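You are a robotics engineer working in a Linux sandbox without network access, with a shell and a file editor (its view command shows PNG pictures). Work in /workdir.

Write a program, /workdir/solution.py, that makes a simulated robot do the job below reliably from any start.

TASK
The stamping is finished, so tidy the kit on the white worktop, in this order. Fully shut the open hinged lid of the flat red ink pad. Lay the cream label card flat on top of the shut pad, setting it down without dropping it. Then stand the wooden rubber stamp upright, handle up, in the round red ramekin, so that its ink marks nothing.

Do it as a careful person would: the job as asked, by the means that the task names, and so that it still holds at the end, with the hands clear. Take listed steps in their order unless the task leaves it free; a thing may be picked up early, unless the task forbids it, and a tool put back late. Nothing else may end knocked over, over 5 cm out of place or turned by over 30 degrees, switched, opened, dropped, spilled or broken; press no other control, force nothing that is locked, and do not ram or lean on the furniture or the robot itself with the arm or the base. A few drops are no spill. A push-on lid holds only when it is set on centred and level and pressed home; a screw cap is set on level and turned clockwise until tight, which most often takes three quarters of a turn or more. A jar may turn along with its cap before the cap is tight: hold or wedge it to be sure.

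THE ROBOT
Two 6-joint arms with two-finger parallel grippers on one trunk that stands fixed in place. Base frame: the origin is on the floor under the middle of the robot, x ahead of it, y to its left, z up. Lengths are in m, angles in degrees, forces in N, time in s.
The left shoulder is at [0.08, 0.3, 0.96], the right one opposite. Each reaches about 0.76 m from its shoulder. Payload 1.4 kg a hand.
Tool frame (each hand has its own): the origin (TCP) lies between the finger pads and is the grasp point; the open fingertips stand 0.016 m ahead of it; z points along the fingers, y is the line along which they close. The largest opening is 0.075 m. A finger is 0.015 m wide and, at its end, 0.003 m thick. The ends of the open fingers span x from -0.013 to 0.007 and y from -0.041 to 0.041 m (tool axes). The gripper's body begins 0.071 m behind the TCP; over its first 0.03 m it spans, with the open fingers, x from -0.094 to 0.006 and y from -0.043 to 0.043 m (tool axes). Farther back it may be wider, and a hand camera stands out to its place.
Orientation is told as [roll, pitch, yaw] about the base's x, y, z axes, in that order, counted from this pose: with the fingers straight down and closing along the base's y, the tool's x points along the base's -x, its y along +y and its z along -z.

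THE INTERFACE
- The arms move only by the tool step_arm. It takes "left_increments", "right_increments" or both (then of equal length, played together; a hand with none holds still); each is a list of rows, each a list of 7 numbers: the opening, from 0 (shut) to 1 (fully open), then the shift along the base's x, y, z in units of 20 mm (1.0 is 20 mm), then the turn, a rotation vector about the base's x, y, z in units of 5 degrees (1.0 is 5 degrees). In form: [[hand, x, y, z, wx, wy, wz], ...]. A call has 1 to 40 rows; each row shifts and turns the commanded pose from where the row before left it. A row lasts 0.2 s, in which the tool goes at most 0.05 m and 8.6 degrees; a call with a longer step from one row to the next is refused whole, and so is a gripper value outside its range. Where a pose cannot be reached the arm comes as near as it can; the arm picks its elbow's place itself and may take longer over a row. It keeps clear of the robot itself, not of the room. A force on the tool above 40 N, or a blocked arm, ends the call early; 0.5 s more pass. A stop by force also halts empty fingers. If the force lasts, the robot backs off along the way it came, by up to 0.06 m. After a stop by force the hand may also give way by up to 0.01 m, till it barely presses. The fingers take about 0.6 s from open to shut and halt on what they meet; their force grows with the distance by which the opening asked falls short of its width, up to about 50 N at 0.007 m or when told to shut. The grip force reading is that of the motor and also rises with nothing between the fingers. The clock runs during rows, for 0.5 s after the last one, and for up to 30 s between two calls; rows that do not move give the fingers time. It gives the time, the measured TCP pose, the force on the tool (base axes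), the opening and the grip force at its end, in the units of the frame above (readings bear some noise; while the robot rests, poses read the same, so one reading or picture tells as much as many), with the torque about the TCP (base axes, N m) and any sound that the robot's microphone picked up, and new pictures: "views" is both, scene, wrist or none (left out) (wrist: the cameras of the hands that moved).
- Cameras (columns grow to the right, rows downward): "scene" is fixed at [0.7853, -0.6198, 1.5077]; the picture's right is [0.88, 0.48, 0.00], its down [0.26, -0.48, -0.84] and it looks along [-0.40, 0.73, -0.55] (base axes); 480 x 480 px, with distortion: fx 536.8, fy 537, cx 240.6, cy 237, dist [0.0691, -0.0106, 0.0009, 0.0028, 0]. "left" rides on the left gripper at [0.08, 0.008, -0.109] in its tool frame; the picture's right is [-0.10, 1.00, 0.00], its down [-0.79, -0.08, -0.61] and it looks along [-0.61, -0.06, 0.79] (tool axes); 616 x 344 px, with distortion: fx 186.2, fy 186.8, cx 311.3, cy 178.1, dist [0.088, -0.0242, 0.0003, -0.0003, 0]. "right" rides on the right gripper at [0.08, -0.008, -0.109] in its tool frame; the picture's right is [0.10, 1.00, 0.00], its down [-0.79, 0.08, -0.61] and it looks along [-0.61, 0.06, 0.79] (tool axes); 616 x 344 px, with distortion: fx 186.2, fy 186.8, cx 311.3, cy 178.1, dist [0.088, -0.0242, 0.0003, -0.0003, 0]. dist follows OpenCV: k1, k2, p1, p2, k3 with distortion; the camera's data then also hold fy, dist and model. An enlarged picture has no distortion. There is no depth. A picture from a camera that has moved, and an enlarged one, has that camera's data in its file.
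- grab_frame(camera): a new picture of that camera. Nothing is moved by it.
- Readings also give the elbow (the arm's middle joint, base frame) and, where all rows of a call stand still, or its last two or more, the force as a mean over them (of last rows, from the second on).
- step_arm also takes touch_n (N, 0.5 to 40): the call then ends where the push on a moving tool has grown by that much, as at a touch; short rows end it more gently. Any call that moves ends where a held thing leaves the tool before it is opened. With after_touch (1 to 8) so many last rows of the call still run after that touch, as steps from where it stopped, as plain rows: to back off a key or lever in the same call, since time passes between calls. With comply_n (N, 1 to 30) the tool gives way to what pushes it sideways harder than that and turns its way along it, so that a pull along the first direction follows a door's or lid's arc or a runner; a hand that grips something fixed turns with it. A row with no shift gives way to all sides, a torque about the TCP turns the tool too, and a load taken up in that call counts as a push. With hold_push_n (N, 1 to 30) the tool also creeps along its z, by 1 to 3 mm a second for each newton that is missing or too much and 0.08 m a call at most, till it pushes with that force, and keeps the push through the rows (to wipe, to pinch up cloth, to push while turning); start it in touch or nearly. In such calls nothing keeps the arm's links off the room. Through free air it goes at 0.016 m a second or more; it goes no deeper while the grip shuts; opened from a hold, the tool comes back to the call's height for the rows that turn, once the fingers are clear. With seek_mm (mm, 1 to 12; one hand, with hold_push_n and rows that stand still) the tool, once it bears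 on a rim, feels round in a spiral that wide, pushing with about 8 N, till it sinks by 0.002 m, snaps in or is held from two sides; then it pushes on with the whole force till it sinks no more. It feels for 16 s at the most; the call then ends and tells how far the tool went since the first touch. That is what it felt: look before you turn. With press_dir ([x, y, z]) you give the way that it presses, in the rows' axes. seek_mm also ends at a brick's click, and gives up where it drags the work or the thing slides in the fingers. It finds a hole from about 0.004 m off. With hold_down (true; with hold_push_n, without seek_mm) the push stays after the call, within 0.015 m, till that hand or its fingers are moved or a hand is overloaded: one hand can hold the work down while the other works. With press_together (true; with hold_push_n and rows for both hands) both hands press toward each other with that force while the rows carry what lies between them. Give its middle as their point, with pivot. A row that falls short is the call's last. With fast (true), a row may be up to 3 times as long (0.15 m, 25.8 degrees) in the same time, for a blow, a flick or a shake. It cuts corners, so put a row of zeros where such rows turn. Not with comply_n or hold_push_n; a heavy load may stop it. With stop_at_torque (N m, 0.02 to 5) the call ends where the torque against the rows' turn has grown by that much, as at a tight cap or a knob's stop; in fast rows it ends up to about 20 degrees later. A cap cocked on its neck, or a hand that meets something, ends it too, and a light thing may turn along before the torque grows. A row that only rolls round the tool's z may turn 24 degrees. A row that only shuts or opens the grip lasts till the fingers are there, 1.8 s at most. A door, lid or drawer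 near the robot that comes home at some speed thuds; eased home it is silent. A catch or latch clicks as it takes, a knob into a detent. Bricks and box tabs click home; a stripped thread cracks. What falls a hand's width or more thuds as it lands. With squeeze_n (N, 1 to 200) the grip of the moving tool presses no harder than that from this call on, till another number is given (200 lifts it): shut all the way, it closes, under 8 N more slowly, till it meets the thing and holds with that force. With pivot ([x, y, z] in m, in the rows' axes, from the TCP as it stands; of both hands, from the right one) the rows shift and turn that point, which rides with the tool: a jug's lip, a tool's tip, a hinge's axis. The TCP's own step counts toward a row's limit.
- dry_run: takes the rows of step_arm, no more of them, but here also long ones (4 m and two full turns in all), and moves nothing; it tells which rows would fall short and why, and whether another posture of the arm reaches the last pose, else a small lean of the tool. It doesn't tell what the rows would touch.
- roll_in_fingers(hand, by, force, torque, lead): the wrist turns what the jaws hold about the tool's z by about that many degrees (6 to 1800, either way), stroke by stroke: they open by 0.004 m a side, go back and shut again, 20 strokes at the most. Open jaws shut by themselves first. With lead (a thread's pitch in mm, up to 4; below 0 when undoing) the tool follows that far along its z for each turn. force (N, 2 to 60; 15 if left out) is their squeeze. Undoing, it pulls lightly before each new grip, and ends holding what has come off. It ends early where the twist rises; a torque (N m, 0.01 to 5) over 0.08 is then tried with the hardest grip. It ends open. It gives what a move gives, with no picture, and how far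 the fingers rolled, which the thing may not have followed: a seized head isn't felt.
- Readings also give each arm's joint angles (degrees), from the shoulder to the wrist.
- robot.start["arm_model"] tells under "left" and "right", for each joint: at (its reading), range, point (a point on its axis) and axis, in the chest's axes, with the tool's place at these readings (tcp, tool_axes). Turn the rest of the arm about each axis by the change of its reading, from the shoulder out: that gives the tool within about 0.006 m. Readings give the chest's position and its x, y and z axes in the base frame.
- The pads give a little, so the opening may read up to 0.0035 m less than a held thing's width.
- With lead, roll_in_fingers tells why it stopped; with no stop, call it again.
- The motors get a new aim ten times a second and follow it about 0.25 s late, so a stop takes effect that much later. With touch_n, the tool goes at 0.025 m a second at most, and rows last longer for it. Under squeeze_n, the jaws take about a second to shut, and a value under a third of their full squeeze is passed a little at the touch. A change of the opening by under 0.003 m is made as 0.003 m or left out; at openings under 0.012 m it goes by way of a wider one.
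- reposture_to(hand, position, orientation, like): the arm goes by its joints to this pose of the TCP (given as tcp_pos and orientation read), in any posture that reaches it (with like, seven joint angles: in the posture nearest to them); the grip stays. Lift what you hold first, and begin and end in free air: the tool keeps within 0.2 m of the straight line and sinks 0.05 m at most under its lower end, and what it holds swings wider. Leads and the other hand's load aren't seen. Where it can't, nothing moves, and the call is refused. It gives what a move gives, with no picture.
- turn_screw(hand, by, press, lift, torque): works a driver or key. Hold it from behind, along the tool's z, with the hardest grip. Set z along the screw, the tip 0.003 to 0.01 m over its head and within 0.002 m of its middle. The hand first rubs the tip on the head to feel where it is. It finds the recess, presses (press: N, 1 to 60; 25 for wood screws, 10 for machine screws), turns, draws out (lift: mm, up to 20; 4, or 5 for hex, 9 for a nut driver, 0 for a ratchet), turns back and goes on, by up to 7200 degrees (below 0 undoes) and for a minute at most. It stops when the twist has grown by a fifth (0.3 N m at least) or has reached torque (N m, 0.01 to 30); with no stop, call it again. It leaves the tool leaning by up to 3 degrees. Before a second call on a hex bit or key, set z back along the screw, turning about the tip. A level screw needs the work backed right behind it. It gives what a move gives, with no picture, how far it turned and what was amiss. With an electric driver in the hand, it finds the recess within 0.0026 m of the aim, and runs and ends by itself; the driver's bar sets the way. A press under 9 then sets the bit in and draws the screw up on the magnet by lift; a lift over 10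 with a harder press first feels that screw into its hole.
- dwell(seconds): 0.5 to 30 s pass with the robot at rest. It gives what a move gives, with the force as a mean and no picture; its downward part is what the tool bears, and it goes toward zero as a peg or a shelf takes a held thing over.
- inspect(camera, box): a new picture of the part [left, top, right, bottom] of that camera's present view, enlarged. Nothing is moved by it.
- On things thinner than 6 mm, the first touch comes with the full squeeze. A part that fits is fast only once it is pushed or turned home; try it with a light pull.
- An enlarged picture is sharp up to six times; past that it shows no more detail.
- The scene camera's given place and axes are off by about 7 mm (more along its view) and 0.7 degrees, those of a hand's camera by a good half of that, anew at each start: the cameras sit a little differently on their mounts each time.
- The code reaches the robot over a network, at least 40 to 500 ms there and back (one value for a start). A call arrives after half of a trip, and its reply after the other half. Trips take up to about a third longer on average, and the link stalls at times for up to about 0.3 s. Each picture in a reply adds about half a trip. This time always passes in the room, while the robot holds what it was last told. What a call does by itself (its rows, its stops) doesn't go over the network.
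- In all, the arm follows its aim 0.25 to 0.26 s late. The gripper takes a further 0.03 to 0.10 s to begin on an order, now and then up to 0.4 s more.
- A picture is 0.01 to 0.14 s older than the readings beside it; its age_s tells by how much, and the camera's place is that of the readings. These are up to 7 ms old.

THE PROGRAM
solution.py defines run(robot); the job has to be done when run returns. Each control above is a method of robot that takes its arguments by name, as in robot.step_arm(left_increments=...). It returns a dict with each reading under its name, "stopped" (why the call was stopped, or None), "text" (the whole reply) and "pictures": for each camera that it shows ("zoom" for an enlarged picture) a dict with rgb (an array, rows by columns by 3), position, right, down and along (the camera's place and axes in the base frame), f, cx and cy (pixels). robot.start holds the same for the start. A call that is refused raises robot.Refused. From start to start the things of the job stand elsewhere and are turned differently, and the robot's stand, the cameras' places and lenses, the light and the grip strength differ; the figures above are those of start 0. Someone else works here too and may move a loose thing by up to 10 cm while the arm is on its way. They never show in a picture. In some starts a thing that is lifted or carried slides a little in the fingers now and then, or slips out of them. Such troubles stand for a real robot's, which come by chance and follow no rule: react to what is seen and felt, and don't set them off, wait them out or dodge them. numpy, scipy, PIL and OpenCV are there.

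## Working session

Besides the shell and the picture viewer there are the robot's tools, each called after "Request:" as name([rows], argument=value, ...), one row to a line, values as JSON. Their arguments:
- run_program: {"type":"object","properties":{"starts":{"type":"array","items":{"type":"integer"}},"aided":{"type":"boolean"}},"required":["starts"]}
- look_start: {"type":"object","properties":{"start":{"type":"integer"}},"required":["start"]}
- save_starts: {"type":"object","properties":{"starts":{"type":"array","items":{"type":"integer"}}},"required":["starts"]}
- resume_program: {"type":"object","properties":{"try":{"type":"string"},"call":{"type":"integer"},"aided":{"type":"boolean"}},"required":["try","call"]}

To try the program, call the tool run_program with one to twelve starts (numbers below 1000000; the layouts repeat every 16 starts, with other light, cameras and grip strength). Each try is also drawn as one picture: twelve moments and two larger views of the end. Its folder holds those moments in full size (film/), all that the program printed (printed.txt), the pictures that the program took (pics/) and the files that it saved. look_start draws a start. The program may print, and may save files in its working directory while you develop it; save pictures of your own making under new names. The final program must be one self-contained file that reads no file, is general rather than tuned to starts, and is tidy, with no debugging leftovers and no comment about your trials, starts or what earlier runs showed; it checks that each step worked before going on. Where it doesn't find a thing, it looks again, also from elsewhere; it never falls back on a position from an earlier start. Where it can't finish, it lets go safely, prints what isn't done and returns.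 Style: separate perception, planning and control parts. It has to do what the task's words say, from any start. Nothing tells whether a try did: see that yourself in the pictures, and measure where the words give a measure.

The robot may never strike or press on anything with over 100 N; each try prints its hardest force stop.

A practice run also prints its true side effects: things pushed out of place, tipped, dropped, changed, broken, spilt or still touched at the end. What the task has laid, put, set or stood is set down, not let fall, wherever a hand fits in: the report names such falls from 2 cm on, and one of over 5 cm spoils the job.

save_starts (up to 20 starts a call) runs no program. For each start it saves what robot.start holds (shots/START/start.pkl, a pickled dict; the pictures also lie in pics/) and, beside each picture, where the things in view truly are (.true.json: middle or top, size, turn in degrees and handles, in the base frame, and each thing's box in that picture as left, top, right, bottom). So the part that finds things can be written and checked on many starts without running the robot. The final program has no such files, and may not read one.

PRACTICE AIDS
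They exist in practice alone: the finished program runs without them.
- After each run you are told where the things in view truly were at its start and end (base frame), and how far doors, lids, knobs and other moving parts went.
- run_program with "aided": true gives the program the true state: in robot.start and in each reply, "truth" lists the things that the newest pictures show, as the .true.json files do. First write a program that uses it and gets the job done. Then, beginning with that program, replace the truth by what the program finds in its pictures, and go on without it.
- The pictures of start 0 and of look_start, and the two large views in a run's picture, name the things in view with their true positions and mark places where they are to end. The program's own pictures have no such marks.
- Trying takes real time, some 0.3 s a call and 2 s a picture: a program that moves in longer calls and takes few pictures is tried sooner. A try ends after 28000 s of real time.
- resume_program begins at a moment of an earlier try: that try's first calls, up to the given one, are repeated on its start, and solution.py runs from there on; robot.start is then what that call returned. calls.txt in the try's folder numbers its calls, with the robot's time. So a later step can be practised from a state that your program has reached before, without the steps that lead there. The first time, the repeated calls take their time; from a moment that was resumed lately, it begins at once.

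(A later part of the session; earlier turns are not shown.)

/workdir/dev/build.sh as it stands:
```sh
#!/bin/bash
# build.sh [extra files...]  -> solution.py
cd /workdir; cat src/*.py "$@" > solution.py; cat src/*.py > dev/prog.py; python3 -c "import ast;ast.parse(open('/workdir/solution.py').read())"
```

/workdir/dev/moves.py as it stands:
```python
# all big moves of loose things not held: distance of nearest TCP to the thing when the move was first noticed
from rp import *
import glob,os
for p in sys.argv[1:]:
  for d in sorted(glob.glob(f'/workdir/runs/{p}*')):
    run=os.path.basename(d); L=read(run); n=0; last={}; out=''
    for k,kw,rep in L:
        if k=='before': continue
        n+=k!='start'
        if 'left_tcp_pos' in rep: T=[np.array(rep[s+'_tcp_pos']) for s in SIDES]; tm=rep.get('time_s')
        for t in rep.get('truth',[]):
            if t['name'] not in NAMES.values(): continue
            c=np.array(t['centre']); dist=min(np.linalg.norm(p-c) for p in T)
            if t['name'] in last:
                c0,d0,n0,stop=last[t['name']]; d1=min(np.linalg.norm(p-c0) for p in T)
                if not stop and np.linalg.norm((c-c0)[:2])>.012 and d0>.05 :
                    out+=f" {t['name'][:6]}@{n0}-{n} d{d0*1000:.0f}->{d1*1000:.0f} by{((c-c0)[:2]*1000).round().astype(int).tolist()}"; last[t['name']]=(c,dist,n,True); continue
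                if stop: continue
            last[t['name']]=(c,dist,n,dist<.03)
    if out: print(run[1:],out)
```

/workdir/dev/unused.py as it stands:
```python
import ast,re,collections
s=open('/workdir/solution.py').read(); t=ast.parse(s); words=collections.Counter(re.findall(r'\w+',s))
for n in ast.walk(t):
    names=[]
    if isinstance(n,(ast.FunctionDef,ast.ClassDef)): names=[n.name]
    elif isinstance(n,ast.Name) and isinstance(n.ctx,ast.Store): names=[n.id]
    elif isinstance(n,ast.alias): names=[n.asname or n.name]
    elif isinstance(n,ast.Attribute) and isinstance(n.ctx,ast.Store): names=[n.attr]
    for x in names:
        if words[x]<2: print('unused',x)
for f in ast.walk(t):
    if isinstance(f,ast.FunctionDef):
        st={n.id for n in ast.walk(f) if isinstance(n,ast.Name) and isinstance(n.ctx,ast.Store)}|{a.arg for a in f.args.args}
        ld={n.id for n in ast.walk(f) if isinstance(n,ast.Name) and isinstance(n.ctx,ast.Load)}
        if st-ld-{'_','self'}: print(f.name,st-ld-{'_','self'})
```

```bash
cd /workdir; grep -H -v -E "^(Done|tip[0-9])" runs/0{13,14,18,19,20,22,23,24,25,26,30,31}*/printed.txt | cut -c6-150 | sed 's/\/printed.txt//' | grep -v "force on the tool" | head -40; echo; for f in runs/0{18,19,20,22,24,26,30,31}*/printed.txt; do l=$(grep -E "^tip[0-9]" $f); n=$(echo "$l" | grep -o -E "(put|grasp|pinch|nudge|let|return)" | tr '\n' ' '); if [ "$n" != "pinch put grasp put " ]; then echo "$(dirname $f | cut -c6-) $n"; fi; done
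```

```text
013_start1:Looking anew: lost sight of the stamp and the ramekin
013_start15:  ~~~~~~~~~~^^^^^^^^^^^^^^^^^^^^
013_start15:  File "solution.py", line 413, in edges
013_start15:    fall = windows(across(self.colours[shape.colour], steps)) @ np.array([1, 1, 1, 0, -1, -1, -1]) / 3
013_start15:                   ~~~~~~^^^^^^^^^^^^^^^^^^^^^^^^^^^^^^^^^^^
013_start15:  File "solution.py", line 407, in across
013_start15:    return sample(image, line.pixels[:, None] + steps[..., None] * line.normals[:, None], outside)
013_start15:  File "solution.py", line 327, in sample
013_start15:    flat = pixels.reshape(len(pixels), -1, 2).astype(np.float32)
013_start15:           ~~~~~~~~~~~~~~^^^^^^^^^^^^^^^^^^^^
013_start15:ValueError: cannot reshape array of size 0 into shape (0,newaxis,2)
013_start15:
013_start2:press21 tip26 tip37 press45 drag59 drag70 drag82 pinch93 put101 grasp112 put122 review153 calls 159 sim 212s real 330s
013_start3:Looking anew: lost sight of the card
013_start3:Looking anew: lost sight of the card
013_start3:Not done: lay the card on the pad; stand the stamp in the ramekin; see that it all holds (lost sight of the card).
013_start8:Looking anew: lost sight of the stamp and the ramekin
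019_start208:press13 tip29 press41 drag55 pinch67 put79 grasp96 put109 review132 calls 139 sim 254s real 450s
020_start214:The card is not in the fingers.
020_start214:Not done: lay the card on the pad; stand the stamp in the ramekin; see that it all holds (the card does not come to lie 
020_start220:The card is not in the fingers.
020_start220:The stamp is not in the fingers.
020_start221:The card is not in the fingers.
020_start221:The stamp is not in the fingers.
020_start222:The stamp is not in the fingers.
020_start223:The card is not in the fingers.
020_start223:A move was stopped: the arm did not follow
020_start223:The card is not in the fingers.
020_start223:Looking anew: lost sight of the card
020_start223:Looking anew: lost sight of the card
020_start223:Not done: lay the card on the pad; stand the stamp in the ramekin; see that it all holds (lost sight of the card).
020_start231:The stamp is not in the fingers.
020_start231:Looking anew: lost sight of the stamp
020_start231:Not done: see that it all holds (lost sight of the stamp and the ramekin).
022_start9:Not done: slide the pad back to its place (it sticks).
023_start224:Looking anew: no hand has the reach and the room to push the pad
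023_start224:Looking anew: no hand has the reach and the room to push the pad
023_start224:Not done: push the pad back to its place (no hand has the reach and the room to push the pad).
024_start227:Looking anew: no hand has the reach and the room to slide the card
024_start227:Looking anew: no hand has the reach and the room to slide the card

018_start201 pinch put grasp put put put 
019_start208 
020_start214 pinch put 
020_start220 pinch put nudge nudge grasp put grasp put 
020_start221 pinch put pinch put grasp put 
020_start222 pinch put grasp put grasp put 
020_start223 pinch put pinch pinch 
022_start220 pinch pinch put grasp put 
022_start9 return return return return pinch put grasp put 
024_start226 pinch pinch put grasp put 
024_start227 
024_start228 return return return pinch put grasp put 
024_start229 
024_start230 
024_start236 return return return pinch put grasp put 
026_start246 pinch put grasp put let grasp put 
026_start247 pinch put nudge grasp put 
030_start256 pinch put 
030_start257 pinch put pinch pinch put grasp put 
030_start262 pinch pinch put grasp put 
```

```bash
cd /workdir
wc -l src/*.py; cat src/00_head.py src/10_geometry.py src/20_shapes.py
```

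```text
    22 src/00_head.py
   157 src/10_geometry.py
   143 src/20_shapes.py
   242 src/22_view.py
   229 src/24_belief.py
   186 src/26_eyes.py
   522 src/30_planning.py
   168 src/40_control.py
   496 src/50_job.py
  2165 total
"""Shut the ink pad, lay the label card on it and stand the rubber stamp in the ramekin.

Perception fits the outlines of simple solids to the pictures and fuses the fits in one Kalman
filter, which also learns how far the hands and cameras are from where they are read. Planning
picks arm, posture and way by reach and clearance. Control plays poses on the soft arms and
corrects them by the readings. The job does the three steps and looks at the result of each.

Poses are 4 x 4 matrices. Places are in the worktop frame: the base frame's axes, with z counted
from the worktop. Lengths are in m and angles in degrees; a twist is a small pose change as a
rotation vector in degrees followed by a shift in mm.
"""
from collections import Counter
from contextlib import contextmanager, suppress
from dataclasses import dataclass
from functools import lru_cache, partial
from itertools import product

import cv2
import numpy as np
from scipy.linalg import block_diag
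from scipy.spatial.transform import Rotation

# ======================================================================================
# Geometry and kinematics
# ======================================================================================

SIDES = ("left", "right")
AHEAD, LEFT, UP = np.eye(3)
FINGERS_DOWN = np.diag([-1.0, 1.0, -1.0])
FULL_OPENING = 0.075
TIP = np.array([0.0, 0.0, 0.016])


def rotation(vector):
    return cv2.Rodrigues(np.radians(np.asarray(vector, float)))[0]


def rotation_vector(matrix):
    return Rotation.from_matrix(matrix).as_rotvec(degrees=True)


def frame(axes=np.eye(3), origin=(0.0, 0.0, 0.0)):
    pose = np.eye(4)
    pose[:3, :3], pose[:3, 3] = axes, origin
    return pose


def inverse(pose):
    return frame(pose[:3, :3].T, -pose[:3, :3].T @ pose[:3, 3])


def apply(pose, points):
    return np.asarray(points, float) @ pose[:3, :3].T + pose[:3, 3]


def shifted(pose, shift):
    return frame(pose[:3, :3], pose[:3, 3] + shift)


def twist(values):
    return frame(rotation(values[:3]), values[3:6] / 1000)


def untwist(pose):
    return np.r_[rotation_vector(pose[:3, :3]), pose[:3, 3] * 1000]


def gap_between(a, b):
    """Distance and angle between two poses."""
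    change = untwist(inverse(a) @ b)
    return np.linalg.norm(change[3:]) / 1000, np.linalg.norm(change[:3])


def standing(origin, yaw):
    return frame(rotation(UP * yaw), origin)


def bearing(vector):
    return np.degrees(np.arctan2(vector[1], vector[0]))


def heading(yaw):
    return rotation(UP * yaw)[:, 0]


def yaw_of(pose):
    return bearing(pose[:3, 0])


def tilt_of(pose):
    return np.degrees(np.arccos(np.clip(pose[2, 2], -1, 1)))


def righting(pose):
    """The least turn that brings a pose's z axis upright."""
    axis = np.cross(pose[:3, 2], UP)
    return rotation(axis / max(np.linalg.norm(axis), 1e-9) * tilt_of(pose))


def wrapped(angle, period=360):
    return (angle + period / 2) % period - period / 2


def tool_axes(azimuth, lean, roll=0):
    """Fingers leaning from straight down toward an azimuth, then rolled about themselves."""
    return rotation(UP * azimuth) @ rotation(-LEFT * lean) @ rotation(UP * roll) @ FINGERS_DOWN


def box(low, high, bevel=0.0):
    """Corner points of a box whose edges are rounded by the bevel."""
    signs = np.array(list(product((-1, 1), repeat=3)))
    middle, half = np.add(low, high) / 2, np.subtract(high, low) / 2
    if not bevel:
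        return middle + signs * half
    ways = [np.array(way) / np.linalg.norm(way) for way in product((0, 1), repeat=3) if any(way)]
    return np.vstack([middle + signs * (half - bevel + bevel * way) for way in ways])


def lathe(*profile, count=36):
    """Points of a body of revolution about z, from (radius, height) pairs."""
    turn = np.linspace(0, 2 * np.pi, count, endpoint=False)
    return np.vstack([np.c_[r * np.cos(turn), r * np.sin(turn), np.full(count, z)]
                      for r, z in profile])


class Kinematics:
    """One arm in the base frame: a turret, three parallel pitch joints, a swing and a roll."""

    def __init__(self, model, chest):
        used = [0, 1, 3, 4, 5, 6]
        points, axes = np.array(model["point"])[used] + chest, np.array(model["axis"])[used]
        tool = frame(np.array(model["tool_axes"]).T, np.array(model["tcp"]) + chest)
        wrist = points[4] + axes[4] * ((points[5] - points[4]) @ axes[4])
        self.foot = np.r_[points[0][:2], points[1][2]]
        self.offset = np.linalg.norm(points[1] - self.foot)
        self.lengths = np.linalg.norm(np.diff([*points[1:4], wrist], axis=0), axis=1)
        self.wrist_in_tool = apply(inverse(tool), wrist)
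        senses = np.sign([axes[0][2], 1, 1, 1, -axes[4] @ tool[:3, 0], -axes[5] @ tool[:3, 2]])
        travel = np.array(model["range"])[used] - np.array(model["at"])[used, None]
        ends = self.joints(tool)[:, None] + senses[:, None] * travel
        self.low, self.high = ends.min(1), ends.max(1)
        self.low[2] = max(self.low[2], 12)

    def joints(self, pose):
        """Joint angles that reach the pose, with a straight elbow where it lies too far."""
        wrist = apply(pose, self.wrist_in_tool) - self.foot
        turret = np.arctan2(wrist[1], wrist[0])
        axes = rotation(-UP * np.degrees(turret)) @ pose[:3, :3]
        pitch = np.arctan2(axes[0, 2], axes[2, 2]) % (2 * np.pi)
        swing = np.arcsin(np.clip(axes[1, 2], -1, 1))
        roll = np.arctan2(-axes[1, 0], axes[1, 1])
        upper, fore, last = self.lengths
        out = np.hypot(wrist[0], wrist[1]) - self.offset - last * np.sin(pitch)
        rise = wrist[2] - last * np.cos(pitch)
        bend = np.arccos(np.clip((out**2 + rise**2 - upper**2 - fore**2) / (2 * upper * fore), -1, 1))
        shoulder = np.arctan2(out, rise) - np.arctan2(fore * np.sin(bend), upper + fore * np.cos(bend))
        return np.degrees([turret, shoulder, bend, pitch - shoulder - bend, swing, roll])

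    def chain(self, joints):
        """The tool's pose, and a point and the direction of each joint's axis."""
        axes = rotation(UP * joints[0])
        points, ways = [self.foot, self.foot + axes[:, 0] * self.offset], [UP]
        for angle, length in zip(joints[1:4], self.lengths):
            axes = axes @ rotation(LEFT * angle)
            points.append(points[-1] + axes[:, 2] * length)
            ways.append(axes[:, 1])
        ways.append(-axes[:, 0])
        axes = axes @ rotation(-AHEAD * joints[4]) @ rotation(-UP * joints[5])
        tool = frame(axes, points[-1] - axes @ self.wrist_in_tool)
        return tool, np.array(points + points[-1:]), np.array(ways + [-axes[:, 2]])

    def pose(self, joints):
        return self.chain(joints)[0]

    def margin(self, joints):
        """Degrees left to the nearest joint limit."""
        return min((joints - self.low).min(), (self.high - joints).min())


# ======================================================================================
# Perception: what the things look like
# ======================================================================================

PAD_HALF = np.array([0.055, 0.0375])
PAD_HEIGHT = 0.018
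HINGE = np.array([0.0, 0.0353, 0.009])
LID_LENGTH, LID_THICKNESS = 0.073, 0.009
CARD_HALF = np.array([0.0425, 0.0275])
RAMEKIN_RADIUS, RAMEKIN_HEIGHT, RAMEKIN_FLOOR = 0.0455, 0.0465, 0.008
STAMP_HALF = np.array([0.031, 0.016])
KNOB_HEIGHT, KNOB_RADIUS = 0.061, 0.016


def lid_frame(angle):
    return frame(rotation(-AHEAD * angle), HINGE)


@dataclass
class Outline:
    """Points along a thing's silhouette in one picture."""
    points: np.ndarray
    on_lid: np.ndarray
    pixels: np.ndarray
    normals: np.ndarray

    def where(self, keep):
        return Outline(self.points[keep], self.on_lid[keep], self.pixels[keep], self.normals[keep])

    def joined(self, other):
        return Outline(*(np.concatenate(pair) for pair in zip(vars(self).values(), vars(other).values())))


class Silhouette:
    """The picture of one convex solid."""

    def __init__(self, view, pose, corners, on_lid=False):
        pixels = view.project(apply(pose, corners))
        order = cv2.convexHull(pixels.astype(np.float32), returnPoints=False)[:, 0]
        self.corners, self.pixels, self.on_lid = corners[order], pixels[order], on_lid
        sides = np.roll(self.pixels, -1, axis=0) - self.pixels
        self.lengths = np.linalg.norm(sides, axis=1) + 1e-9
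        self.normals = sides[:, ::-1] * [1, -1] / self.lengths[:, None]

    def covers(self, pixels, margin=0):
        return (pixels @ self.normals.T - (self.pixels * self.normals).sum(1)).max(1) < margin

    def outline(self, view, pose):
        ends = np.cumsum(self.lengths)
        count = int(np.clip(ends[-1] / 3, 10, 70))
        along = (np.arange(count) + 0.5) * ends[-1] / count
        side = np.searchsorted(ends, along)
        share = ((ends[side] - along) / self.lengths[side])[:, None]
        points = self.corners[side] * share + np.roll(self.corners, -1, axis=0)[side] * (1 - share)
        return Outline(points, np.full(count, self.on_lid), view.project(apply(pose, points)),
                       self.normals[side])


@dataclass
class Wall:
    """The picture of a hollow thing less its opening: what hides a thing that stands in it."""
    solid: Silhouette
    hole: Silhouette

    def covers(self, pixels, margin=0):
        return self.solid.covers(pixels, margin) & ~self.hole.covers(pixels, -margin)


@dataclass
class Shape:
    """A thing of one colour made of convex solids, in a frame at the middle of its foot."""
    colour: str
    solids: list
    period: float = 360
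    lid: np.ndarray = None
    hole: np.ndarray = None
    trusted: object = None
    covered_by: tuple = ("dark",)
    lost_against: tuple = ()

    def silhouettes(self, view, pose, angle):
        solids = [(solid, False) for solid in self.solids]
        if self.lid is not None:
            solids.append((apply(lid_frame(angle), self.lid), True))
        return [Silhouette(view, pose, solid, on_lid) for solid, on_lid in solids
                if apply(pose, solid)[:, 2].min() > 0.02]

    def outline(self, view, pose, angle):
        """Where the thing's colour should end, given its pose in the camera's frame."""
        whole = Outline(np.zeros((0, 3)), np.zeros(0, bool), np.zeros((0, 2)), np.zeros((0, 2)))
        parts = self.silhouettes(view, pose, angle)
        least_gap = 2 + 3 * view.pixels_per_mm(pose[None, :3, 3])
        for part in parts:
            line = part.outline(view, pose)
            for other, gap in product(parts, (0.1, least_gap)):
                if other is not part:
                    line = line.where(~other.covers(line.pixels + gap * line.normals))
            whole = whole.joined(line)
        if self.hole is not None and parts:
            hole = Silhouette(view, pose, self.hole)
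            rim = hole.outline(view, pose)
            rim.normals = -rim.normals
            whole = whole.where(~hole.covers(whole.pixels - 3 * whole.normals))
            walled = np.any([part.covers(rim.pixels - 3 * rim.normals) for part in parts], axis=0)
            whole = whole.joined(rim.where(walled))
        return whole.where(self.trusted(whole.points)) if self.trusted else whole


def finger_end(sense):
    face = [(-0.0058, 0.0169), (-0.0179, 0.0036), (-0.0281, -0.012), (0.006, -0.012), (0.0055, 0.0169)]
    back = [(0.0055, 0.0405, 0.0169), (0.006, 0.0452, -0.012)]
    return np.array([(x, FULL_OPENING / 2, z) for x, z in face] + back) * [1, sense, 1]


SHAPES = {
    "pad": Shape(
        "red",
        [box((-0.0543, -0.0371, 0), (0.0543, 0.0336, 0.0094), 0.0012),
         box((-0.05, -0.032, 0.005), (0.05, 0.032, 0.013))],
        lid=box((-0.0545, -LID_LENGTH, 0), (0.0545, -0.0012, 0.0087), 0.0012),
        covered_by=("dark", "cream")),
    "ramekin": Shape(
        "red",
        [lathe((0.0408, 0), (0.0425, 0.003), (0.0439, 0.037)),
         lathe((RAMEKIN_RADIUS, 0.037), (RAMEKIN_RADIUS, 0.0445), (0.044, RAMEKIN_HEIGHT))],
        period=1, hole=lathe((0.0415, RAMEKIN_HEIGHT))),
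    "stamp": Shape(
        "wood",
        [box((-0.0307, -0.0149, 0.0039), (0.0307, 0.0149, 0.0162), 0.002),
         lathe((0.0086, 0.0162), (0.0073, 0.0352), count=16),
         lathe((0.0073, 0.0352), (0.0142, 0.053), (0.0158, KNOB_HEIGHT), (0.0148, 0.067),
               (0.0097, 0.073), (0.0002, 0.077), count=20)],
        period=180, trusted=lambda points: (points[:, 2] > 0.013) | (abs(points[:, 0]) > 0.028),
        lost_against=("wood",)),
    "card": Shape("cream", [box((*-CARD_HALF, 0), (*CARD_HALF, 0.001))], period=180, lost_against=("cream",)),
    "edge": Shape("bright", [box((0, y, 0), (0.03, y + 0.06, 0)) for y in np.arange(-0.12, 0.36, 0.06)],
                  trusted=lambda points: points[:, 0] < 1e-6, covered_by=()),
    "fingers": Shape("dark", [finger_end(1), finger_end(-1)],
                     trusted=lambda points: points[:, 2] > -0.008, covered_by=()),
}
THINGS = ("pad", "ramekin", "stamp", "card")
```

```bash
cd /workdir; cat src/22_view.py src/24_belief.py
```

```text
# ======================================================================================
# Perception: pictures
# ======================================================================================

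NOMINAL_WORKTOP = 0.91
EDGE_BLEED = 0.3  # pixels by which the white ground eats into a thing's outline
SEARCH_AREA = np.mgrid[0.30:0.76:0.004, -0.24:0.60:0.004, 0:1].reshape(3, -1).T


def ramp(values, zero, one):
    return np.clip((values - zero) / (one - zero), 0, 1)


def sample(image, pixels, outside=0.0):
    if not pixels.size:
        return np.zeros(pixels.shape[:-1] + image.shape[2:])
    flat = pixels.reshape(len(pixels), -1, 2).astype(np.float32)
    values = cv2.remap(image, flat, None, cv2.INTER_LINEAR, borderValue=outside)
    return values.reshape(pixels.shape[:-1] + image.shape[2:])


def camera_pose(picture):
    u, _, v = np.linalg.svd(np.c_[picture["right"], picture["down"], picture["along"]])
    return frame(u @ v, picture["position"])


class View:
    """One picture, rid of its distortion, balanced to the white worktop and sorted by colour."""

    def __init__(self, camera, picture):
        self.camera, self.given = camera, camera_pose(picture)
        self.focal = np.array([picture["f"], picture.get("fy", picture["f"])])
        self.centre = np.array([picture["cx"], picture["cy"]])
        self.size = picture["rgb"].shape[1::-1]
        rgb, self.blank = self._undistorted(picture)
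        self._sort_colours(cv2.GaussianBlur(rgb, (0, 0), 0.6) / self._white(rgb))

    def _undistorted(self, picture):
        lens = np.r_[np.c_[np.diag(self.focal), self.centre], [[0, 0, 1]]]
        source = cv2.initUndistortRectifyMap(lens, np.array(picture.get("dist", np.zeros(5))), None, lens,
                                             self.size, cv2.CV_32FC2)[0]
        rgb = cv2.remap(picture["rgb"], source, None, cv2.INTER_CUBIC).astype(np.float32)
        return rgb, (~self.shows(source)).astype(np.float32)

    def _white(self, rgb):
        area = SEARCH_AREA[(abs(SEARCH_AREA[:, :2] - (0.55, 0.15)) < (0.16, 0.22)).all(1)]
        pixels = self.pixels_of(self.given, area + UP * NOMINAL_WORKTOP)
        pixels = pixels[self.shows(pixels)].astype(int)
        colours = rgb[pixels[:, 1], pixels[:, 0]] if len(pixels) > 100 else rgb.reshape(-1, 3)[::37]
        brightness = colours.min(1)
        return np.maximum(np.median(colours[brightness >= np.median(brightness)], axis=0), 1)

    def _sort_colours(self, image):
        r, g, b = cv2.split(image)
        red, yellow = np.log((r + 0.04) / (g + 0.04)), np.log((g + 0.04) / (b + 0.04))
        self.chroma, self.light = np.dstack([r - g, g - b]), image.min(2)
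        paint = (ramp(red, 0.25, 0.6) * ramp(yellow, -0.22, -0.12)
                 * ramp(yellow - 0.35 * red, 0.15, 0.05) * ramp(r, 0.1, 0.18))
        shade = ramp(image.max(2), 0.5, 0.3) * ramp(red, 0.4, 0.25)
        self.colours = {
            "red": cv2.morphologyEx(paint, cv2.MORPH_CLOSE, np.ones((5, 5))),
            "sheen": ramp(red, 0.1, 0.16) * ramp(red, 0.5, 0.4) * ramp(abs(yellow), 0.1, 0.06),
            "wood": ramp(red, 0.1, 0.22) * ramp(red, 0.8, 0.6) * ramp(yellow, 0.15, 0.3) * ramp(r, 0.15, 0.25),
            "cream": ramp(yellow, 0.008, 0.064) * ramp(yellow, 0.34, 0.24) * ramp(red, 0.22, 0.14) * ramp(g, 0.35, 0.5),
            "pink": ramp(red, 0.2, 0.3) * ramp(yellow, -0.12, -0.2) * ramp(g, 0.2, 0.3),
            "dark": cv2.morphologyEx(shade, cv2.MORPH_OPEN, np.ones((5, 5))),
            "bright": 4 * np.log((np.minimum(self.light, 0.95) + 0.04) * (self.light + 0.04) / (image.max(2) + 0.04)),
        }

    def project(self, points):
        return points[..., :2] / np.maximum(points[..., 2:], 1e-3) * self.focal + self.centre

    def pixels_of(self, camera, points):
        return self.project(apply(inverse(camera), points))

    def shows(self, pixels):
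        return ((pixels >= 1) & (pixels <= np.subtract(self.size, 2))).all(-1)

    def pixels_per_mm(self, points):
        return self.focal[0] / max(np.median(points[:, 2]), 0.03) / 1000

    def white_share(self, camera, points):
        """How many of the points in sight show the bare worktop."""
        pixels = self.pixels_of(camera, points)
        tinted = np.max([sample(self.colours[name], pixels) for name in ("red", "wood", "cream", "pink")], axis=0)
        return ((tinted < 0.5) & (sample(self.light, pixels) > 0.5)).sum() / max(self.shows(pixels).sum(), 1)

    def hides(self, shape, line):
        """Which outline points lie beyond the picture or behind something else."""
        inner, outer = line.pixels - 2.5 * line.normals, line.pixels + 2.5 * line.normals
        covers = [sample(self.blank, inner, 1), sample(self.blank, outer, 1)]
        if shape.colour != "dark":
            covers += [sample(self.colours[other], inner) for other in self.colours
                       if other not in (shape.colour, "bright")]
        covers += [sample(self.colours[other], outer) for other in shape.covered_by + shape.lost_against]
        return np.max(covers, axis=0) > 0.6

    def edges(self, shape, line, reach):
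        """How far out along its normal each outline point finds the colour's end, and whether it does."""
        def across(image, steps, outside=0.0):
            return sample(image, line.pixels[:, None] + steps[..., None] * line.normals[:, None], outside)

        def windows(values):
            return np.lib.stride_tricks.sliding_window_view(values, 7, axis=1)

        steps = np.arange(-reach - 3, reach + 4)
        fall = windows(across(self.colours[shape.colour], steps)) @ np.array([1, 1, 1, 0, -1, -1, -1]) / 3
        fall *= windows(across(self.blank, steps, 1)).max(2) < 0.5
        for other in shape.covered_by:
            fall *= windows(across(self.colours[other], steps)).max(2) < 0.6
        best = (np.minimum(fall, 1 + fall / 20) * (1 - 0.4 * (steps[3:-3] / reach) ** 2)).argmax(1)
        shift = steps[3:-3][best].astype(float)
        signal = self.light[..., None] if shape.colour in ("dark", "bright") else self.chroma
        fine = np.arange(-3, 3.1, 0.5)
        for _ in range(2):
            profile = across(signal, shift[:, None] + fine)
            profile = profile - profile[:, -2:].mean(1, keepdims=True)
            contrast = profile[:, :2].mean(1, keepdims=True)
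            share = np.clip((profile * contrast).sum(2) / ((contrast**2).sum(2) + 1e-9), 0, 1)
            shift += np.clip((share[:, 1:] + share[:, :-1]).sum(1) / 4 - 3, -1.5, 1.5)
        return shift + EDGE_BLEED, fall[np.arange(len(best)), best] > 0.35


# ======================================================================================
# Perception: fitting a shape to a picture
# ======================================================================================

@dataclass
class Fit:
    """A shape laid on a picture, with what the picture says of a further change to it.

    The change is a twist, a turn of the lid and a swelling of the outline in mm; `rows` times
    the change should equal `wanted`, up to unit noise. `support` counts the outline points that
    lie on an edge; `agreement` is their share of those in plain sight, `coverage` that of all.
    """
    pose: np.ndarray
    angle: float
    rows: np.ndarray
    wanted: np.ndarray
    swelling: float
    agreement: float
    coverage: float
    support: int

    @property
    def merit(self):
        return self.support * self.agreement**2


def outline_slopes(view, pose, line, scale):
    """Pixels that each outline point moves outward per unit of change (see Fit)."""
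    points = apply(pose, line.points)
    sideways = line.normals * view.focal / points[:, 2:]
    pull = np.c_[sideways, -(sideways * points[:, :2]).sum(1) / points[:, 2]] @ pose[:3, :3]
    lid = -np.cross(line.points - HINGE, pull)[:, 0] * line.on_lid
    return np.c_[np.radians(np.cross(line.points, pull)), pull / 1000, np.radians(lid), np.full(len(lid), scale)]


def fit_shape(view, shape, pose, angle, spread, screens=()):
    """Pull a shape onto its edges from a pose in the camera's frame, known with the covariance `spread`."""
    line = shape.outline(view, pose, angle)
    if view.shows(line.pixels).sum() < 8:
        return None
    scale = view.pixels_per_mm(apply(pose, line.points[view.shows(line.pixels)]))
    noise = np.hypot(0.4, 0.35 * scale)
    stiffness = np.linalg.inv(block_diag(spread, (noise / scale) ** 2))
    change = np.zeros(8)
    for reach_mm in (10, 10, 6, 4, 2.5, 2):
        reach = int(max(3, reach_mm * scale))
        now, lid = pose @ twist(change), angle + change[6]
        line = shape.outline(view, now, lid)
        if len(line.points) < 8:
            return None
        screened = np.any([screen.covers(line.pixels, margin=3) for screen in screens], axis=0)
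        shift, found = view.edges(shape, line, reach)
        found &= ~screened
        if found.sum() < 8:
            return None
        slopes = outline_slopes(view, now, line, scale)
        wanted, step = shift - scale * change[7], np.zeros(8)
        for softness in (reach / 2, reach / 4, reach / 8):
            left_over = (wanted - slopes @ step) / max(softness, 1.5 * noise)
            weights = found / (1 + left_over**2) / noise**2 * min(1, 30 / found.sum())
            step = np.linalg.solve(slopes.T * weights @ slopes + stiffness,
                                   slopes.T * weights @ wanted - stiffness @ change)
        change += step
    agreeing = found & (abs(wanted - slopes @ step) < 2.5 * noise)
    expected = agreeing | ~(screened | view.hides(shape, line))
    reduced = np.linalg.qr(np.c_[slopes, shift] * np.sqrt(weights * agreeing)[:, None], mode="r")[:8]
    in_sight = max(len(found) - screened.sum(), 0.6 * len(found))
    return Fit(now, lid, reduced[:, :8], reduced[:, 8], noise / scale,
               agreeing.sum() / max(expected.sum(), 1), agreeing.sum() / in_sight, agreeing.sum())


def likely_places(view, camera, shape, postures, area):
    """The best few guesses (pose, lid angle) for a shape in any posture and yaw over the area."""
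    colour = view.colours[shape.colour]
    area = area[view.shows(view.pixels_of(camera, area))]
    if not len(area):
        return []
    distance = cv2.distanceTransform((colour < 0.5).astype(np.uint8), cv2.DIST_L2, 3)
    points = apply(inverse(camera), area + UP * 0.01)
    area = area[sample(distance, view.project(points), 1e3) * points[:, 2] / view.focal[0] < 0.02]
    cells, cell_of = np.unique(np.floor(area[:, :2] / 0.08), axis=0, return_inverse=True)
    guesses = []
    for cell in range(len(cells)):
        places = area[cell_of.ravel() == cell]
        middle = places.mean(0)
        offsets = (places - middle) @ camera[:3, :3]
        depth = max(2.0, 4 * view.pixels_per_mm(apply(inverse(camera), places)))
        best = (0.2, None, None)
        for (posture, angle), yaw in product(postures, np.arange(0, shape.period, 12)):
            pose = inverse(camera) @ standing(middle, yaw) @ posture
            line = shape.outline(view, pose, angle)
            line = line.where(slice(None, None, len(line.points) // 40 + 1))
            if len(line.points) < 8 or min(cv2.minAreaRect(line.pixels.astype(np.float32))[1]) < 8:
                continue
            pixels = view.project(apply(pose, line.points) + offsets[:, None])
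            scores = sum(sample(colour, pixels - k * line.normals) - sample(colour, pixels + k * line.normals)
                         for k in (depth / 2, depth)).mean(1) / 2
            if scores.max() > best[0]:
                best = (scores.max(), standing(places[scores.argmax()], yaw) @ posture, angle)
        if best[1] is not None:
            guesses.append(best)
    return [guess[1:] for guess in sorted(guesses, key=lambda guess: -guess[0])[:4]]


def likely_edge(view, camera):
    """Where the worktop ends toward the robot: the first steady fall of brightness from within."""
    xs = np.arange(0.48, 0.24, -0.002)
    points = np.stack(np.meshgrid(xs, np.arange(-0.05, 0.35, 0.01), [0.0], indexing="ij"), -1)[:, :, 0]
    pixels = view.pixels_of(camera, points)
    light = np.where(view.shows(pixels), sample(view.colours["bright"], pixels), np.nan)
    fall = light[:-8] - light[8:]
    share = (fall > 0.5).sum(1) / np.maximum(np.isfinite(fall).sum(1), 12)
    steady = np.flatnonzero(share > 0.6)
    if not len(steady):
        return []
    first = steady[steady < steady[0] + 8]
    return [(standing((xs[4:-4][first].mean(), 0, 0), 0), 0.0)]


# ======================================================================================
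# Perception: one filter for the things, the cameras and the hands
# ======================================================================================

AT_REST = np.array([0.15, 0.15, 20, 30, 30, 0.3])
IN_HAND = np.array([5, 5, 5, 3, 3, 3])
LID_PLAY = 10
GRIP_SHAKE = np.array([1.2, 1.2, 1.5, 1.2, 1.2, 0.8])
FIT_FLOOR = np.array([0.3, 0.3, 0.3, 0.3, 0.3, 0.3, 0.7])
FIT_SLACK = np.array([1, 1, 4, 4, 4, 1, 3])
HAND_DRIFT = np.array([0.4, 0.4, 0.4, 1.5, 1.5, 1.5])
SURPRISE = 30


@dataclass
class Thing:
    """A thing's rough pose, on the worktop or in the hand that holds it; the filter holds the rest."""
    pose: np.ndarray
    angle: float = 0.0
    holder: str = None


def read_pose(reply, side):
    axes = Rotation.from_euler("xyz", reply[side + "_orientation"], degrees=True).as_matrix()
    return frame(axes @ FINGERS_DOWN, reply[side + "_tcp_pos"])


class Belief:
    """An iterated Kalman filter over the errors of the cameras, the hands and the things' poses."""

    def __init__(self, start):
        chest = np.array(start["chest position"])
        self.arms = {side: Kinematics(start["arm_model"][side], chest) for side in SIDES}
        self.readings = {side: read_pose(start, side) for side in SIDES}
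        self.mounts = {side: inverse(self.readings[side]) @ camera_pose(start["pictures"][side]) for side in SIDES}
        self.things, self.slots, self.pink_votes = {}, {}, np.zeros(len(SEARCH_AREA))
        self.state, self.covariance = np.zeros(0), np.zeros((0, 0))
        self._renew("worktop", [8])
        self._renew("scene", [0.5, 0.5, 0.5, 5, 5, 8])
        for side in SIDES:
            self._renew(side + " joints", [0.5, 0.5, 0.5, 0.5, 0.5, 0.7, 0.7])
            self._renew(side + " tool", [3, 3, 3, 4, 4, 4])
            self._renew(side + " drift", HAND_DRIFT)
            self._renew(side + " mount", [0.25, 0.25, 0.25, 2.4, 2.4, 4.5])

    def _renew(self, name, deviations):
        """Start a block of the state afresh, unrelated to the others."""
        if name not in self.slots:
            self.slots[name] = np.arange(len(deviations)) + len(self.state)
            self.state = np.r_[self.state, np.zeros(len(deviations))]
            self.covariance = block_diag(self.covariance, np.eye(len(deviations)))
        slot = self.slots[name]
        self.state[slot] = self.covariance[slot] = self.covariance[:, slot] = 0
        self.covariance[slot, slot] = np.square(deviations)

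    def _block(self, name, state):
        return (self.state if state is None else state)[self.slots[name]]

    # ---- where things are

    def _lowered(self, pose, state=None):
        return shifted(pose, -UP * (NOMINAL_WORKTOP + self._block("worktop", state)[0] / 1000))

    def hand(self, side, reading=None, state=None):
        """Where the tool truly is when it is read at a pose (now, if none is given)."""
        arm, errors = self.arms[side], self._block(side + " joints", state)
        reading = self.readings[side] if reading is None else reading
        joints = arm.joints(reading)
        stretch = np.linalg.norm(reading[:2, 3] - arm.foot[:2]) / 0.5
        bent = joints + np.r_[errors[:5], 0] + np.r_[0, errors[5:], 0, 0, 0] * stretch
        pose = arm.pose(bent) @ inverse(arm.pose(joints)) @ reading
        slack = self._block(side + " tool", state) + self._block(side + " drift", state)
        return self._lowered(pose @ twist(slack), state)

    def reading_for(self, side, pose):
        """The reading at which the tool truly is at a pose."""
        reading = shifted(pose, UP * NOMINAL_WORKTOP)
        for _ in range(2):
            reading = reading @ inverse(self.hand(side, reading)) @ pose
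        return reading

    def camera(self, name, given, state=None):
        if name == "scene":
            return self._lowered(given @ twist(self._block("scene", state)), state)
        hand = self.hand(name, given @ inverse(self.mounts[name]), state)
        return hand @ self.mounts[name] @ twist(self._block(name + " mount", state))

    def pose(self, name, state=None):
        thing = self.things[name]
        pose = thing.pose @ twist(self._block(name, state))
        return self.hand(thing.holder, state=state) @ pose if thing.holder else pose

    def place(self, name):
        return self.pose(name)[:3, 3]

    def angle(self, name, state=None):
        return self.things[name].angle + self._block(name, state)[6]

    def angle_spread(self, name):
        return np.sqrt(self.covariance.diagonal()[self.slots[name][6]])

    def holder(self, name):
        return self.things[name].holder if name in self.things else None

    def grip(self, name):
        """A held thing's pose in the tool's frame."""
        return self.things[name].pose @ twist(self._block(name, None))

    # ---- what happens between pictures

    def moved_to(self, side, reading):
        """Take a new reading; what was learnt of the hand's drift fades with the way gone."""
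        distance, turn = gap_between(self.readings[side], reading)
        kept, slot = np.exp(-distance / 0.3 - turn / 60), self.slots[side + " drift"]
        self.state[slot] *= kept
        self.covariance[slot] *= kept
        self.covariance[:, slot] *= kept
        self.covariance[slot, slot] += (1 - kept**2) * HAND_DRIFT**2
        self.readings[side] = reading

    def expect(self, name, pose, angle=0.0, holder=None):
        """Forget what was known of a thing and expect it near a pose; a lid at 0 degrees is latched.

        A held thing can turn about the grip point, and one at rest about the vertical.
        """
        if holder:
            pose = inverse(self.hand(holder)) @ pose
            ways = np.eye(6)
            ways[3:, :3] = np.cross(np.radians(1000 * inverse(pose)[:3, 3]), np.eye(3)).T
        else:
            ways = block_diag(pose[:3, :3].T, pose[:3, :3].T)
        self.things[name] = Thing(pose, angle, holder)
        self._renew(name, np.r_[IN_HAND if holder else AT_REST, LID_PLAY if angle else 0.1])
        block = np.ix_(self.slots[name][:6], self.slots[name][:6])
        self.covariance[block] = ways @ self.covariance[block] @ ways.T

    def hand_over(self, name, holder):
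        """A thing is gripped where it stands: what is known of it now holds in the hand's frame."""
        def grip(state):
            return inverse(self.hand(holder, state=state)) @ self.pose(name, state)

        rough, slot, carry = grip(self.state), self.slots[name][:6], np.eye(len(self.state))
        carry[slot] = np.transpose([untwist(inverse(rough) @ grip(self.state + 0.01 * unit)) / 0.01 for unit in carry])
        self.covariance = carry @ self.covariance @ carry.T
        self.covariance[slot, slot] += GRIP_SHAKE**2
        self.things[name], self.state[slot] = Thing(rough, holder=holder), 0

    def expect_fingers(self, side):
        self.things["fingers"] = Thing(np.eye(4), holder=side)
        self._renew("fingers", np.full(7, 0.2))

    def unsettle(self, name):
        """A thing has been touched: it is no longer known to be just where it was."""
        thing, pose = self.things[name], self.pose(name)
        if not thing.holder:
            turn = yaw_of(pose @ inverse(thing.pose))
            pose = frame(rotation(UP * turn) @ thing.pose[:3, :3], (*pose[:2, 3], thing.pose[2, 3]))
        self.expect(name, pose, thing.angle and self.angle(name), thing.holder)

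    def has_left(self, name, pose, distance, turn):
        """Whether a thing is now taken to be more than a distance or a turn from a pose."""
        gap = gap_between(pose, self.pose(name))
        return gap[0] > distance or gap[1] > turn and name != "ramekin"

    # ---- what pictures tell

    def _change(self, view, name, pose, angle, state):
        """The twist and lid turn from a pose in the camera's frame to the one that the state implies."""
        seen = inverse(self.camera(view.camera, view.given, state)) @ self.pose(name, state)
        return np.r_[untwist(inverse(pose) @ seen), self.angle(name, state) - angle]

    def _slopes(self, view, name, pose, angle, state):
        owners = {view.camera, self.things[name].holder, name, "worktop"}
        change, slopes = self._change(view, name, pose, angle, state), np.zeros((7, len(state)))
        for block, slot in self.slots.items():
            if block in owners or block.split()[0] in owners:
                for index in slot:
                    nudged = state + 0.01 * (np.arange(len(state)) == index)
                    slopes[:, index] = (self._change(view, name, pose, angle, nudged) - change) / 0.01
        return change, slopes

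    def forecast(self, view, name):
        """A thing's pose in the camera's frame, its lid angle and their covariance."""
        pose, angle = inverse(self.camera(view.camera, view.given)) @ self.pose(name), self.angle(name)
        slopes = self._slopes(view, name, pose, angle, self.state)[1]
        return pose, angle, slopes @ self.covariance @ slopes.T + np.diag(FIT_SLACK**2)

    def _evidence(self, view, name, fit, state):
        change, slopes = self._slopes(view, name, fit.pose, fit.angle, state)
        rows = fit.rows[:, :7]
        noise = np.eye(8) + fit.rows * np.r_[FIT_FLOOR, fit.swelling] ** 2 @ fit.rows.T
        return fit.wanted - rows @ (change + slopes @ (self.state - state)), rows @ slopes, noise

    def _stacked(self, evidence):
        errors, slopes, noises = zip(*evidence)
        slopes = np.vstack(slopes)
        return np.concatenate(errors), slopes, slopes @ self.covariance @ slopes.T + block_diag(*noises)

    def _surprise(self, evidence):
        if not evidence:
            return 0.0
        errors, _, spread = self._stacked(evidence)
        return errors @ np.linalg.solve(spread, errors)

    def misfits(self, view, fits):
        """The things whose fits contradict what is known, given the other fits in the picture."""
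        evidence = {name: self._evidence(view, name, fit, self.state) for name, fit in fits.items()}
        odd = []
        while evidence:
            rest = {name: self._surprise([e for other, e in evidence.items() if other != name]) for name in evidence}
            worst = min(rest, key=rest.get)
            if self._surprise(list(evidence.values())) - rest[worst] < SURPRISE:
                break
            odd.append(worst)
            del evidence[worst]
        return odd

    def learn(self, view, fits):
        if not fits:
            return
        state = self.state
        for _ in range(2):
            errors, slopes, spread = self._stacked([self._evidence(view, *item, state) for item in fits.items()])
            gain = np.linalg.solve(spread, slopes @ self.covariance).T
            state = self.state + gain @ errors
        self.state = state
        self.covariance = self.covariance - gain @ spread @ gain.T
```

```bash
cd /workdir; cat src/26_eyes.py
```

```text
# ======================================================================================
# Perception: looking
# ======================================================================================

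SEARCH_RADIUS = 0.18
CONVINCING = 15  # the least merit of a fit that may overrule what is known
FREE_DEPTH = 0.33  # the strip of the worktop that the arms work on


class Eyes:
    """Takes pictures, finds the things in them and keeps the belief up to date."""

    def __init__(self, robot):
        self.robot, self.belief = robot, Belief(robot.start)
        self.cameras = {name: robot.start["pictures"][name] for name in ("scene", *SIDES)}
        self.fingers_seen, self.moved, self.sightings = set(), set(), Counter()

    def sure_of(self, name):
        """Whether two pictures have agreed on a thing, so that it is not taken for a look-alike."""
        return self.sightings[name] >= 2

    def forget(self, names):
        """Have things sought all over the worktop again."""
        for name in names:
            self.sightings[name] = 0

    def look(self, camera, sought=(), doubted=()):
        """Study a whole picture; returns the names of the things seen."""
        self.cameras[camera] = self.robot.grab_frame(camera=camera)["pictures"][camera]
        return self.study(View(camera, self.cameras[camera]), sought, doubted)

    def zoom(self, camera, place, sought=(), doubted=(), half_width=0.14):
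        """Study an enlarged picture of the surroundings of a place, if the camera has it in view."""
        view = self._enlarged(camera, place, half_width)
        return self.study(view, sought, doubted) if view else set()

    def measure_fingers(self, side):
        """Find a hand's open fingertips in its picture: they tell how its camera is mounted."""
        if side in self.fingers_seen:
            return
        view = self._enlarged(side, apply(self.belief.hand(side), (-0.006, 0, 0.006)), 0.034)
        self.belief.expect_fingers(side)
        fit = self._fit(view, "fingers", "fingers")
        if fit and fit.coverage > 0.85 and not self.belief.misfits(view, {"fingers": fit}):
            self.belief.learn(view, {"fingers": fit})
            self.fingers_seen.add(side)

    def _enlarged(self, camera, place, half_width):
        belief, lens = self.belief, self.cameras[camera]
        given = camera_pose(lens) if camera == "scene" else belief.readings[camera] @ belief.mounts[camera]
        x, y, depth = apply(inverse(belief.camera(camera, given)), place)
        size = np.array(lens["rgb"].shape[1::-1])
        pixel = np.array([x, y]) / max(depth, 1e-3) * lens["f"] + (lens["cx"], lens["cy"])
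        if depth < 0.05 or (pixel < 0).any() or (pixel > size).any():
            return None
        window = size * min(1, 2 * half_width * lens["f"] / depth / size.min())
        corner = np.clip(pixel - window / 2, 0, size - window)
        reply = self.robot.inspect(camera=camera, box=[int(v) for v in (*corner, *(corner + window))])
        return View(camera, reply["pictures"]["zoom"])

    def study(self, view, sought=(), doubted=()):
        """Follow the known things in a view.

        Only a thing that is sought, or doubted and due to show, is searched for and may be placed afresh.
        """
        belief, fits, guesses = self.belief, {}, {}
        camera = belief.camera(view.camera, view.given)
        wanted = {*sought, *(name for name in doubted if view.shows(view.pixels_of(camera, belief.place(name))))}
        over_worktop = camera[0, 3] > (belief.place("edge")[0] if "edge" in belief.things else 0.40)
        for name in (*THINGS, "edge") if over_worktop else THINGS:
            fit = self._fit(view, name, name) if name in belief.things else None
            plain = fit and fit.agreement > (0.92 if belief.things[name].angle else 0.85) and fit.coverage > 0.5
            if name in wanted and not (plain and self.sure_of(name)):
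                coverage = 0.3 if name == "edge" else 0.5 if name in sought and self.sure_of(name) else 0.72
                found, guess = self._search(view, name, coverage)
                if found and not (fit and 1.25 * fit.merit > found.merit):
                    fit, guesses[name] = found, guess
            if fit and fit.agreement > 0.7 and fit.coverage > 0.3:
                fits[name] = fit
        seen = self._take_in(view, fits, guesses, wanted)
        self.sightings.update(seen)
        pink = cv2.erode(view.colours["pink"], np.ones((3, 3)))
        belief.pink_votes += sample(pink, view.pixels_of(camera, SEARCH_AREA)) > 0.7
        return seen

    def _take_in(self, view, fits, guesses, wanted):
        """Learn from the fits; a wanted thing that is new or plainly elsewhere is placed afresh."""
        belief = self.belief
        known = {name: fit for name, fit in fits.items() if name in belief.things}
        odd = belief.misfits(view, known)
        belief.learn(view, {name: fit for name, fit in known.items() if name not in odd})
        plain = {name for name, fit in known.items()
                 if fit.merit > CONVINCING and (name in guesses or fit.coverage * fit.agreement > 0.55)}
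        fresh = {name: fit for name, fit in fits.items() if name not in known or name in plain & wanted & set(odd)}
        before = {name: belief.pose(name) for name in fresh if name in known}
        for name in fresh:
            if name in guesses:
                belief.expect(name, *guesses[name])
                self.sightings[name] *= self.sure_of(name)
            else:
                belief.unsettle(name)
        belief.learn(view, fresh)
        self.moved |= {name for name, pose in before.items() if belief.has_left(name, pose, 0.005, 6)}
        return set(fits) - (set(odd) - set(fresh))

    def _fit(self, view, name, slot):
        """Fit a thing's shape, starting from where the belief has it under the slot's name."""
        others = [other for other in THINGS if name != "fingers" and other != name and other in self.belief.things]
        screens = [screen for other in others for screen in self._screens(view, other, name, self.belief.place(slot))]
        return fit_shape(view, SHAPES[name], *self.belief.forecast(view, slot), screens)

    def _screens(self, view, other, name, place):
        """The parts of the picture in which another thing spoils the outline of the thing at a place."""
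        belief, shape = self.belief, SHAPES[other]
        camera, offset = belief.camera(view.camera, view.given), belief.place(other) - place
        pose = inverse(camera) @ belief.pose(other)
        parts = shape.silhouettes(view, pose, belief.angle(other))
        if shape.hole is not None and np.linalg.norm(offset[:2]) < 0.025 and place[2] < RAMEKIN_HEIGHT:
            return [Wall(part, Silhouette(view, pose, shape.hole)) for part in parts]
        nearer = np.linalg.norm(pose[:3, 3]) < np.linalg.norm(place - camera[:3, 3])
        in_front = offset[2] > 0 if abs(offset[2]) > 0.004 else nearer
        return parts if in_front or shape.colour == SHAPES[name].colour else []

    def _search(self, view, name, coverage):
        """The best convincing fit anywhere that the thing can be, and the guess that led to it."""
        best = (None, None)
        for guess in self._guesses(view, name):
            self.belief.expect("guess", *guess)
            fit = self._fit(view, name, "guess")
            if (fit and fit.agreement > 0.78 and fit.coverage > coverage and not (best[0] and best[0].merit > fit.merit)
                    and not self.belief.misfits(view, {"guess": fit}) and not self._look_alike(view, name, guess[0])):
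                best = (fit, guess)
        return best

    def _look_alike(self, view, name, pose):
        """Whether a newly found card or stamp lacks the white worktop around it."""
        if name not in ("card", "stamp") or self.sure_of(name) or pose[2, 3] > 0.004:
            return False
        ring = lathe((0.06, 0)) + pose[:3, 3]
        if "edge" in self.belief.things:
            ring = ring[ring[:, 0] > self.belief.place("edge")[0]]
        return view.white_share(self.belief.camera(view.camera, view.given), ring) < 0.42

    def _guesses(self, view, name):
        """Poses, each with a lid angle and a holder, from which to try a fit."""
        belief, known = self.belief, self.belief.things.get(name)
        camera = belief.camera(view.camera, view.given)
        if name == "edge":
            return likely_edge(view, camera)
        if known and known.holder:
            hand = belief.hand(known.holder)
            return [(shifted(hand @ frame(rotation(LEFT * turn)) @ belief.grip(name), -UP * sunk), 0, known.holder)
                    for turn in (0, -14, 14) for sunk in (0, 0.008)]
        guesses = likely_places(view, camera, SHAPES[name], self._postures(name), self._area(name))
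        for number, (pose, angle) in enumerate(guesses):
            if known and angle < 45:
                turn = yaw_of(belief.pose(name)) - yaw_of(pose)
                guesses[number] = pose @ standing((0, 0, 0), turn - wrapped(turn, min(SHAPES[name].period, 180))), angle
        if name == "stamp" and known and "ramekin" in belief.things:
            guesses += [(standing(belief.place("ramekin") + UP * RAMEKIN_FLOOR, yaw), 0) for yaw in range(0, 180, 45)]
        return guesses

    def _postures(self, name):
        """How a thing may stand on the worktop, each way with its lid angle."""
        belief, known = self.belief, self.belief.things.get(name)
        if name != "pad" or known and not known.angle:
            return [(np.eye(4), 0)]
        if self.sure_of(name) and belief.angle_spread(name) < 5:
            return [(np.eye(4), belief.angle(name))]
        return [(np.eye(4), angle) for angle in ((92, 2, 60, 125) if known else (92,))]

    def _area(self, name):
        """The places where a thing may stand, each at the height of what is there to stand on."""
        belief, area = self.belief, SEARCH_AREA.copy()
        if "edge" in belief.things:
            inside = apply(inverse(belief.pose("edge")), area)[:, 0]
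            area = area[(inside > -0.008) & (inside < FREE_DEPTH)]
        if self.sure_of(name):
            area = area[np.linalg.norm(area[:, :2] - belief.place(name)[:2], axis=1) < SEARCH_RADIUS]
        if name == "card" and "pad" in belief.things and belief.angle("pad") < 45:
            area[(abs(apply(inverse(belief.pose("pad")), area)[:, :2]) < PAD_HALF).all(1), 2] = PAD_HEIGHT
        if name == "stamp" and "ramekin" in belief.things:
            area[np.linalg.norm(area - belief.place("ramekin"), axis=1) < 0.03, 2] = RAMEKIN_FLOOR
        return area
```

```bash
cd /workdir/dev; export OMP_NUM_THREADS=1 OPENBLAS_NUM_THREADS=1; python moves.py 013 014 018 019 020 022 024 026 030 031 2>&1 | sed 's/_start/_/' | cut -c1-110 | paste - - | cut -c1-200; python unused.py; cd ..; awk 'length>120{print FILENAME": "FNR}' src/*.py
```

```text
13_12  rameki@128-129 d74->66 by[-13, 7]	13_2  ink pa@32-33 d123->53 by[87, 6]
13_3  label @43-44 d79->31 by[-95, 8]	13_9  ink pa@18-19 d116->49 by[57, 30]
14_110  label @38-39 d395->54 by[-32, 48]	14_9  ink pa@19-20 d115->49 by[-76, -59]
18_200  label @35-36 d260->72 by[44, 22]	18_202  ink pa@29-30 d92->44 by[-25, -62]
18_206  label @50-51 d390->57 by[-52, 26]	18_207  ink pa@20-21 d127->106 by[0, -68]
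18_9  ink pa@22-23 d90->48 by[71, -3]	19_215  label @53-54 d64->19 by[10, 63]
19_217  label @49-50 d404->74 by[-49, -1]	20_220  ink pa@29-30 d95->47 by[64, 70]
20_222  label @58-59 d56->18 by[-76, 37]	22_225  ink pa@32-33 d116->94 by[50, 48]
22_9  ink pa@24-25 d93->53 by[49, 50]	24_228  ink pa@34-35 d104->60 by[52, -8]
24_234  ink pa@22-23 d122->103 by[-61, -17]	24_236  ink pa@25-26 d95->51 by[86, 42]
26_240  label @51-52 d250->67 by[59, -9]	26_241  label @51-52 d146->64 by[40, 75]
26_244  label @52-53 d76->20 by[82, 44]	26_246  label @52-53 d84->32 by[60, -6]
30_252  label @54-55 d80->30 by[44, 75]	30_258  label @51-52 d72->19 by[62, -1]
31_275  ink pa@22-23 d115->99 by[51, -30]	31_278  label @53-54 d87->32 by[-66, 75]
31_279  ink pa@33-34 d80->37 by[28, 48]	31_282  label @41-42 d202->70 by[22, -53]
unused _LOG
unused __getattr__
post {'r', 'a', 'k'}
```

```bash
cd /workdir; dev/build.sh; grep -c "" solution.py; grep -n -i -E "truth|pickle|open\(|hook|trial|start [0-9]" solution.py; cd dev; python unused.py
```

```text
2165
unused run
```

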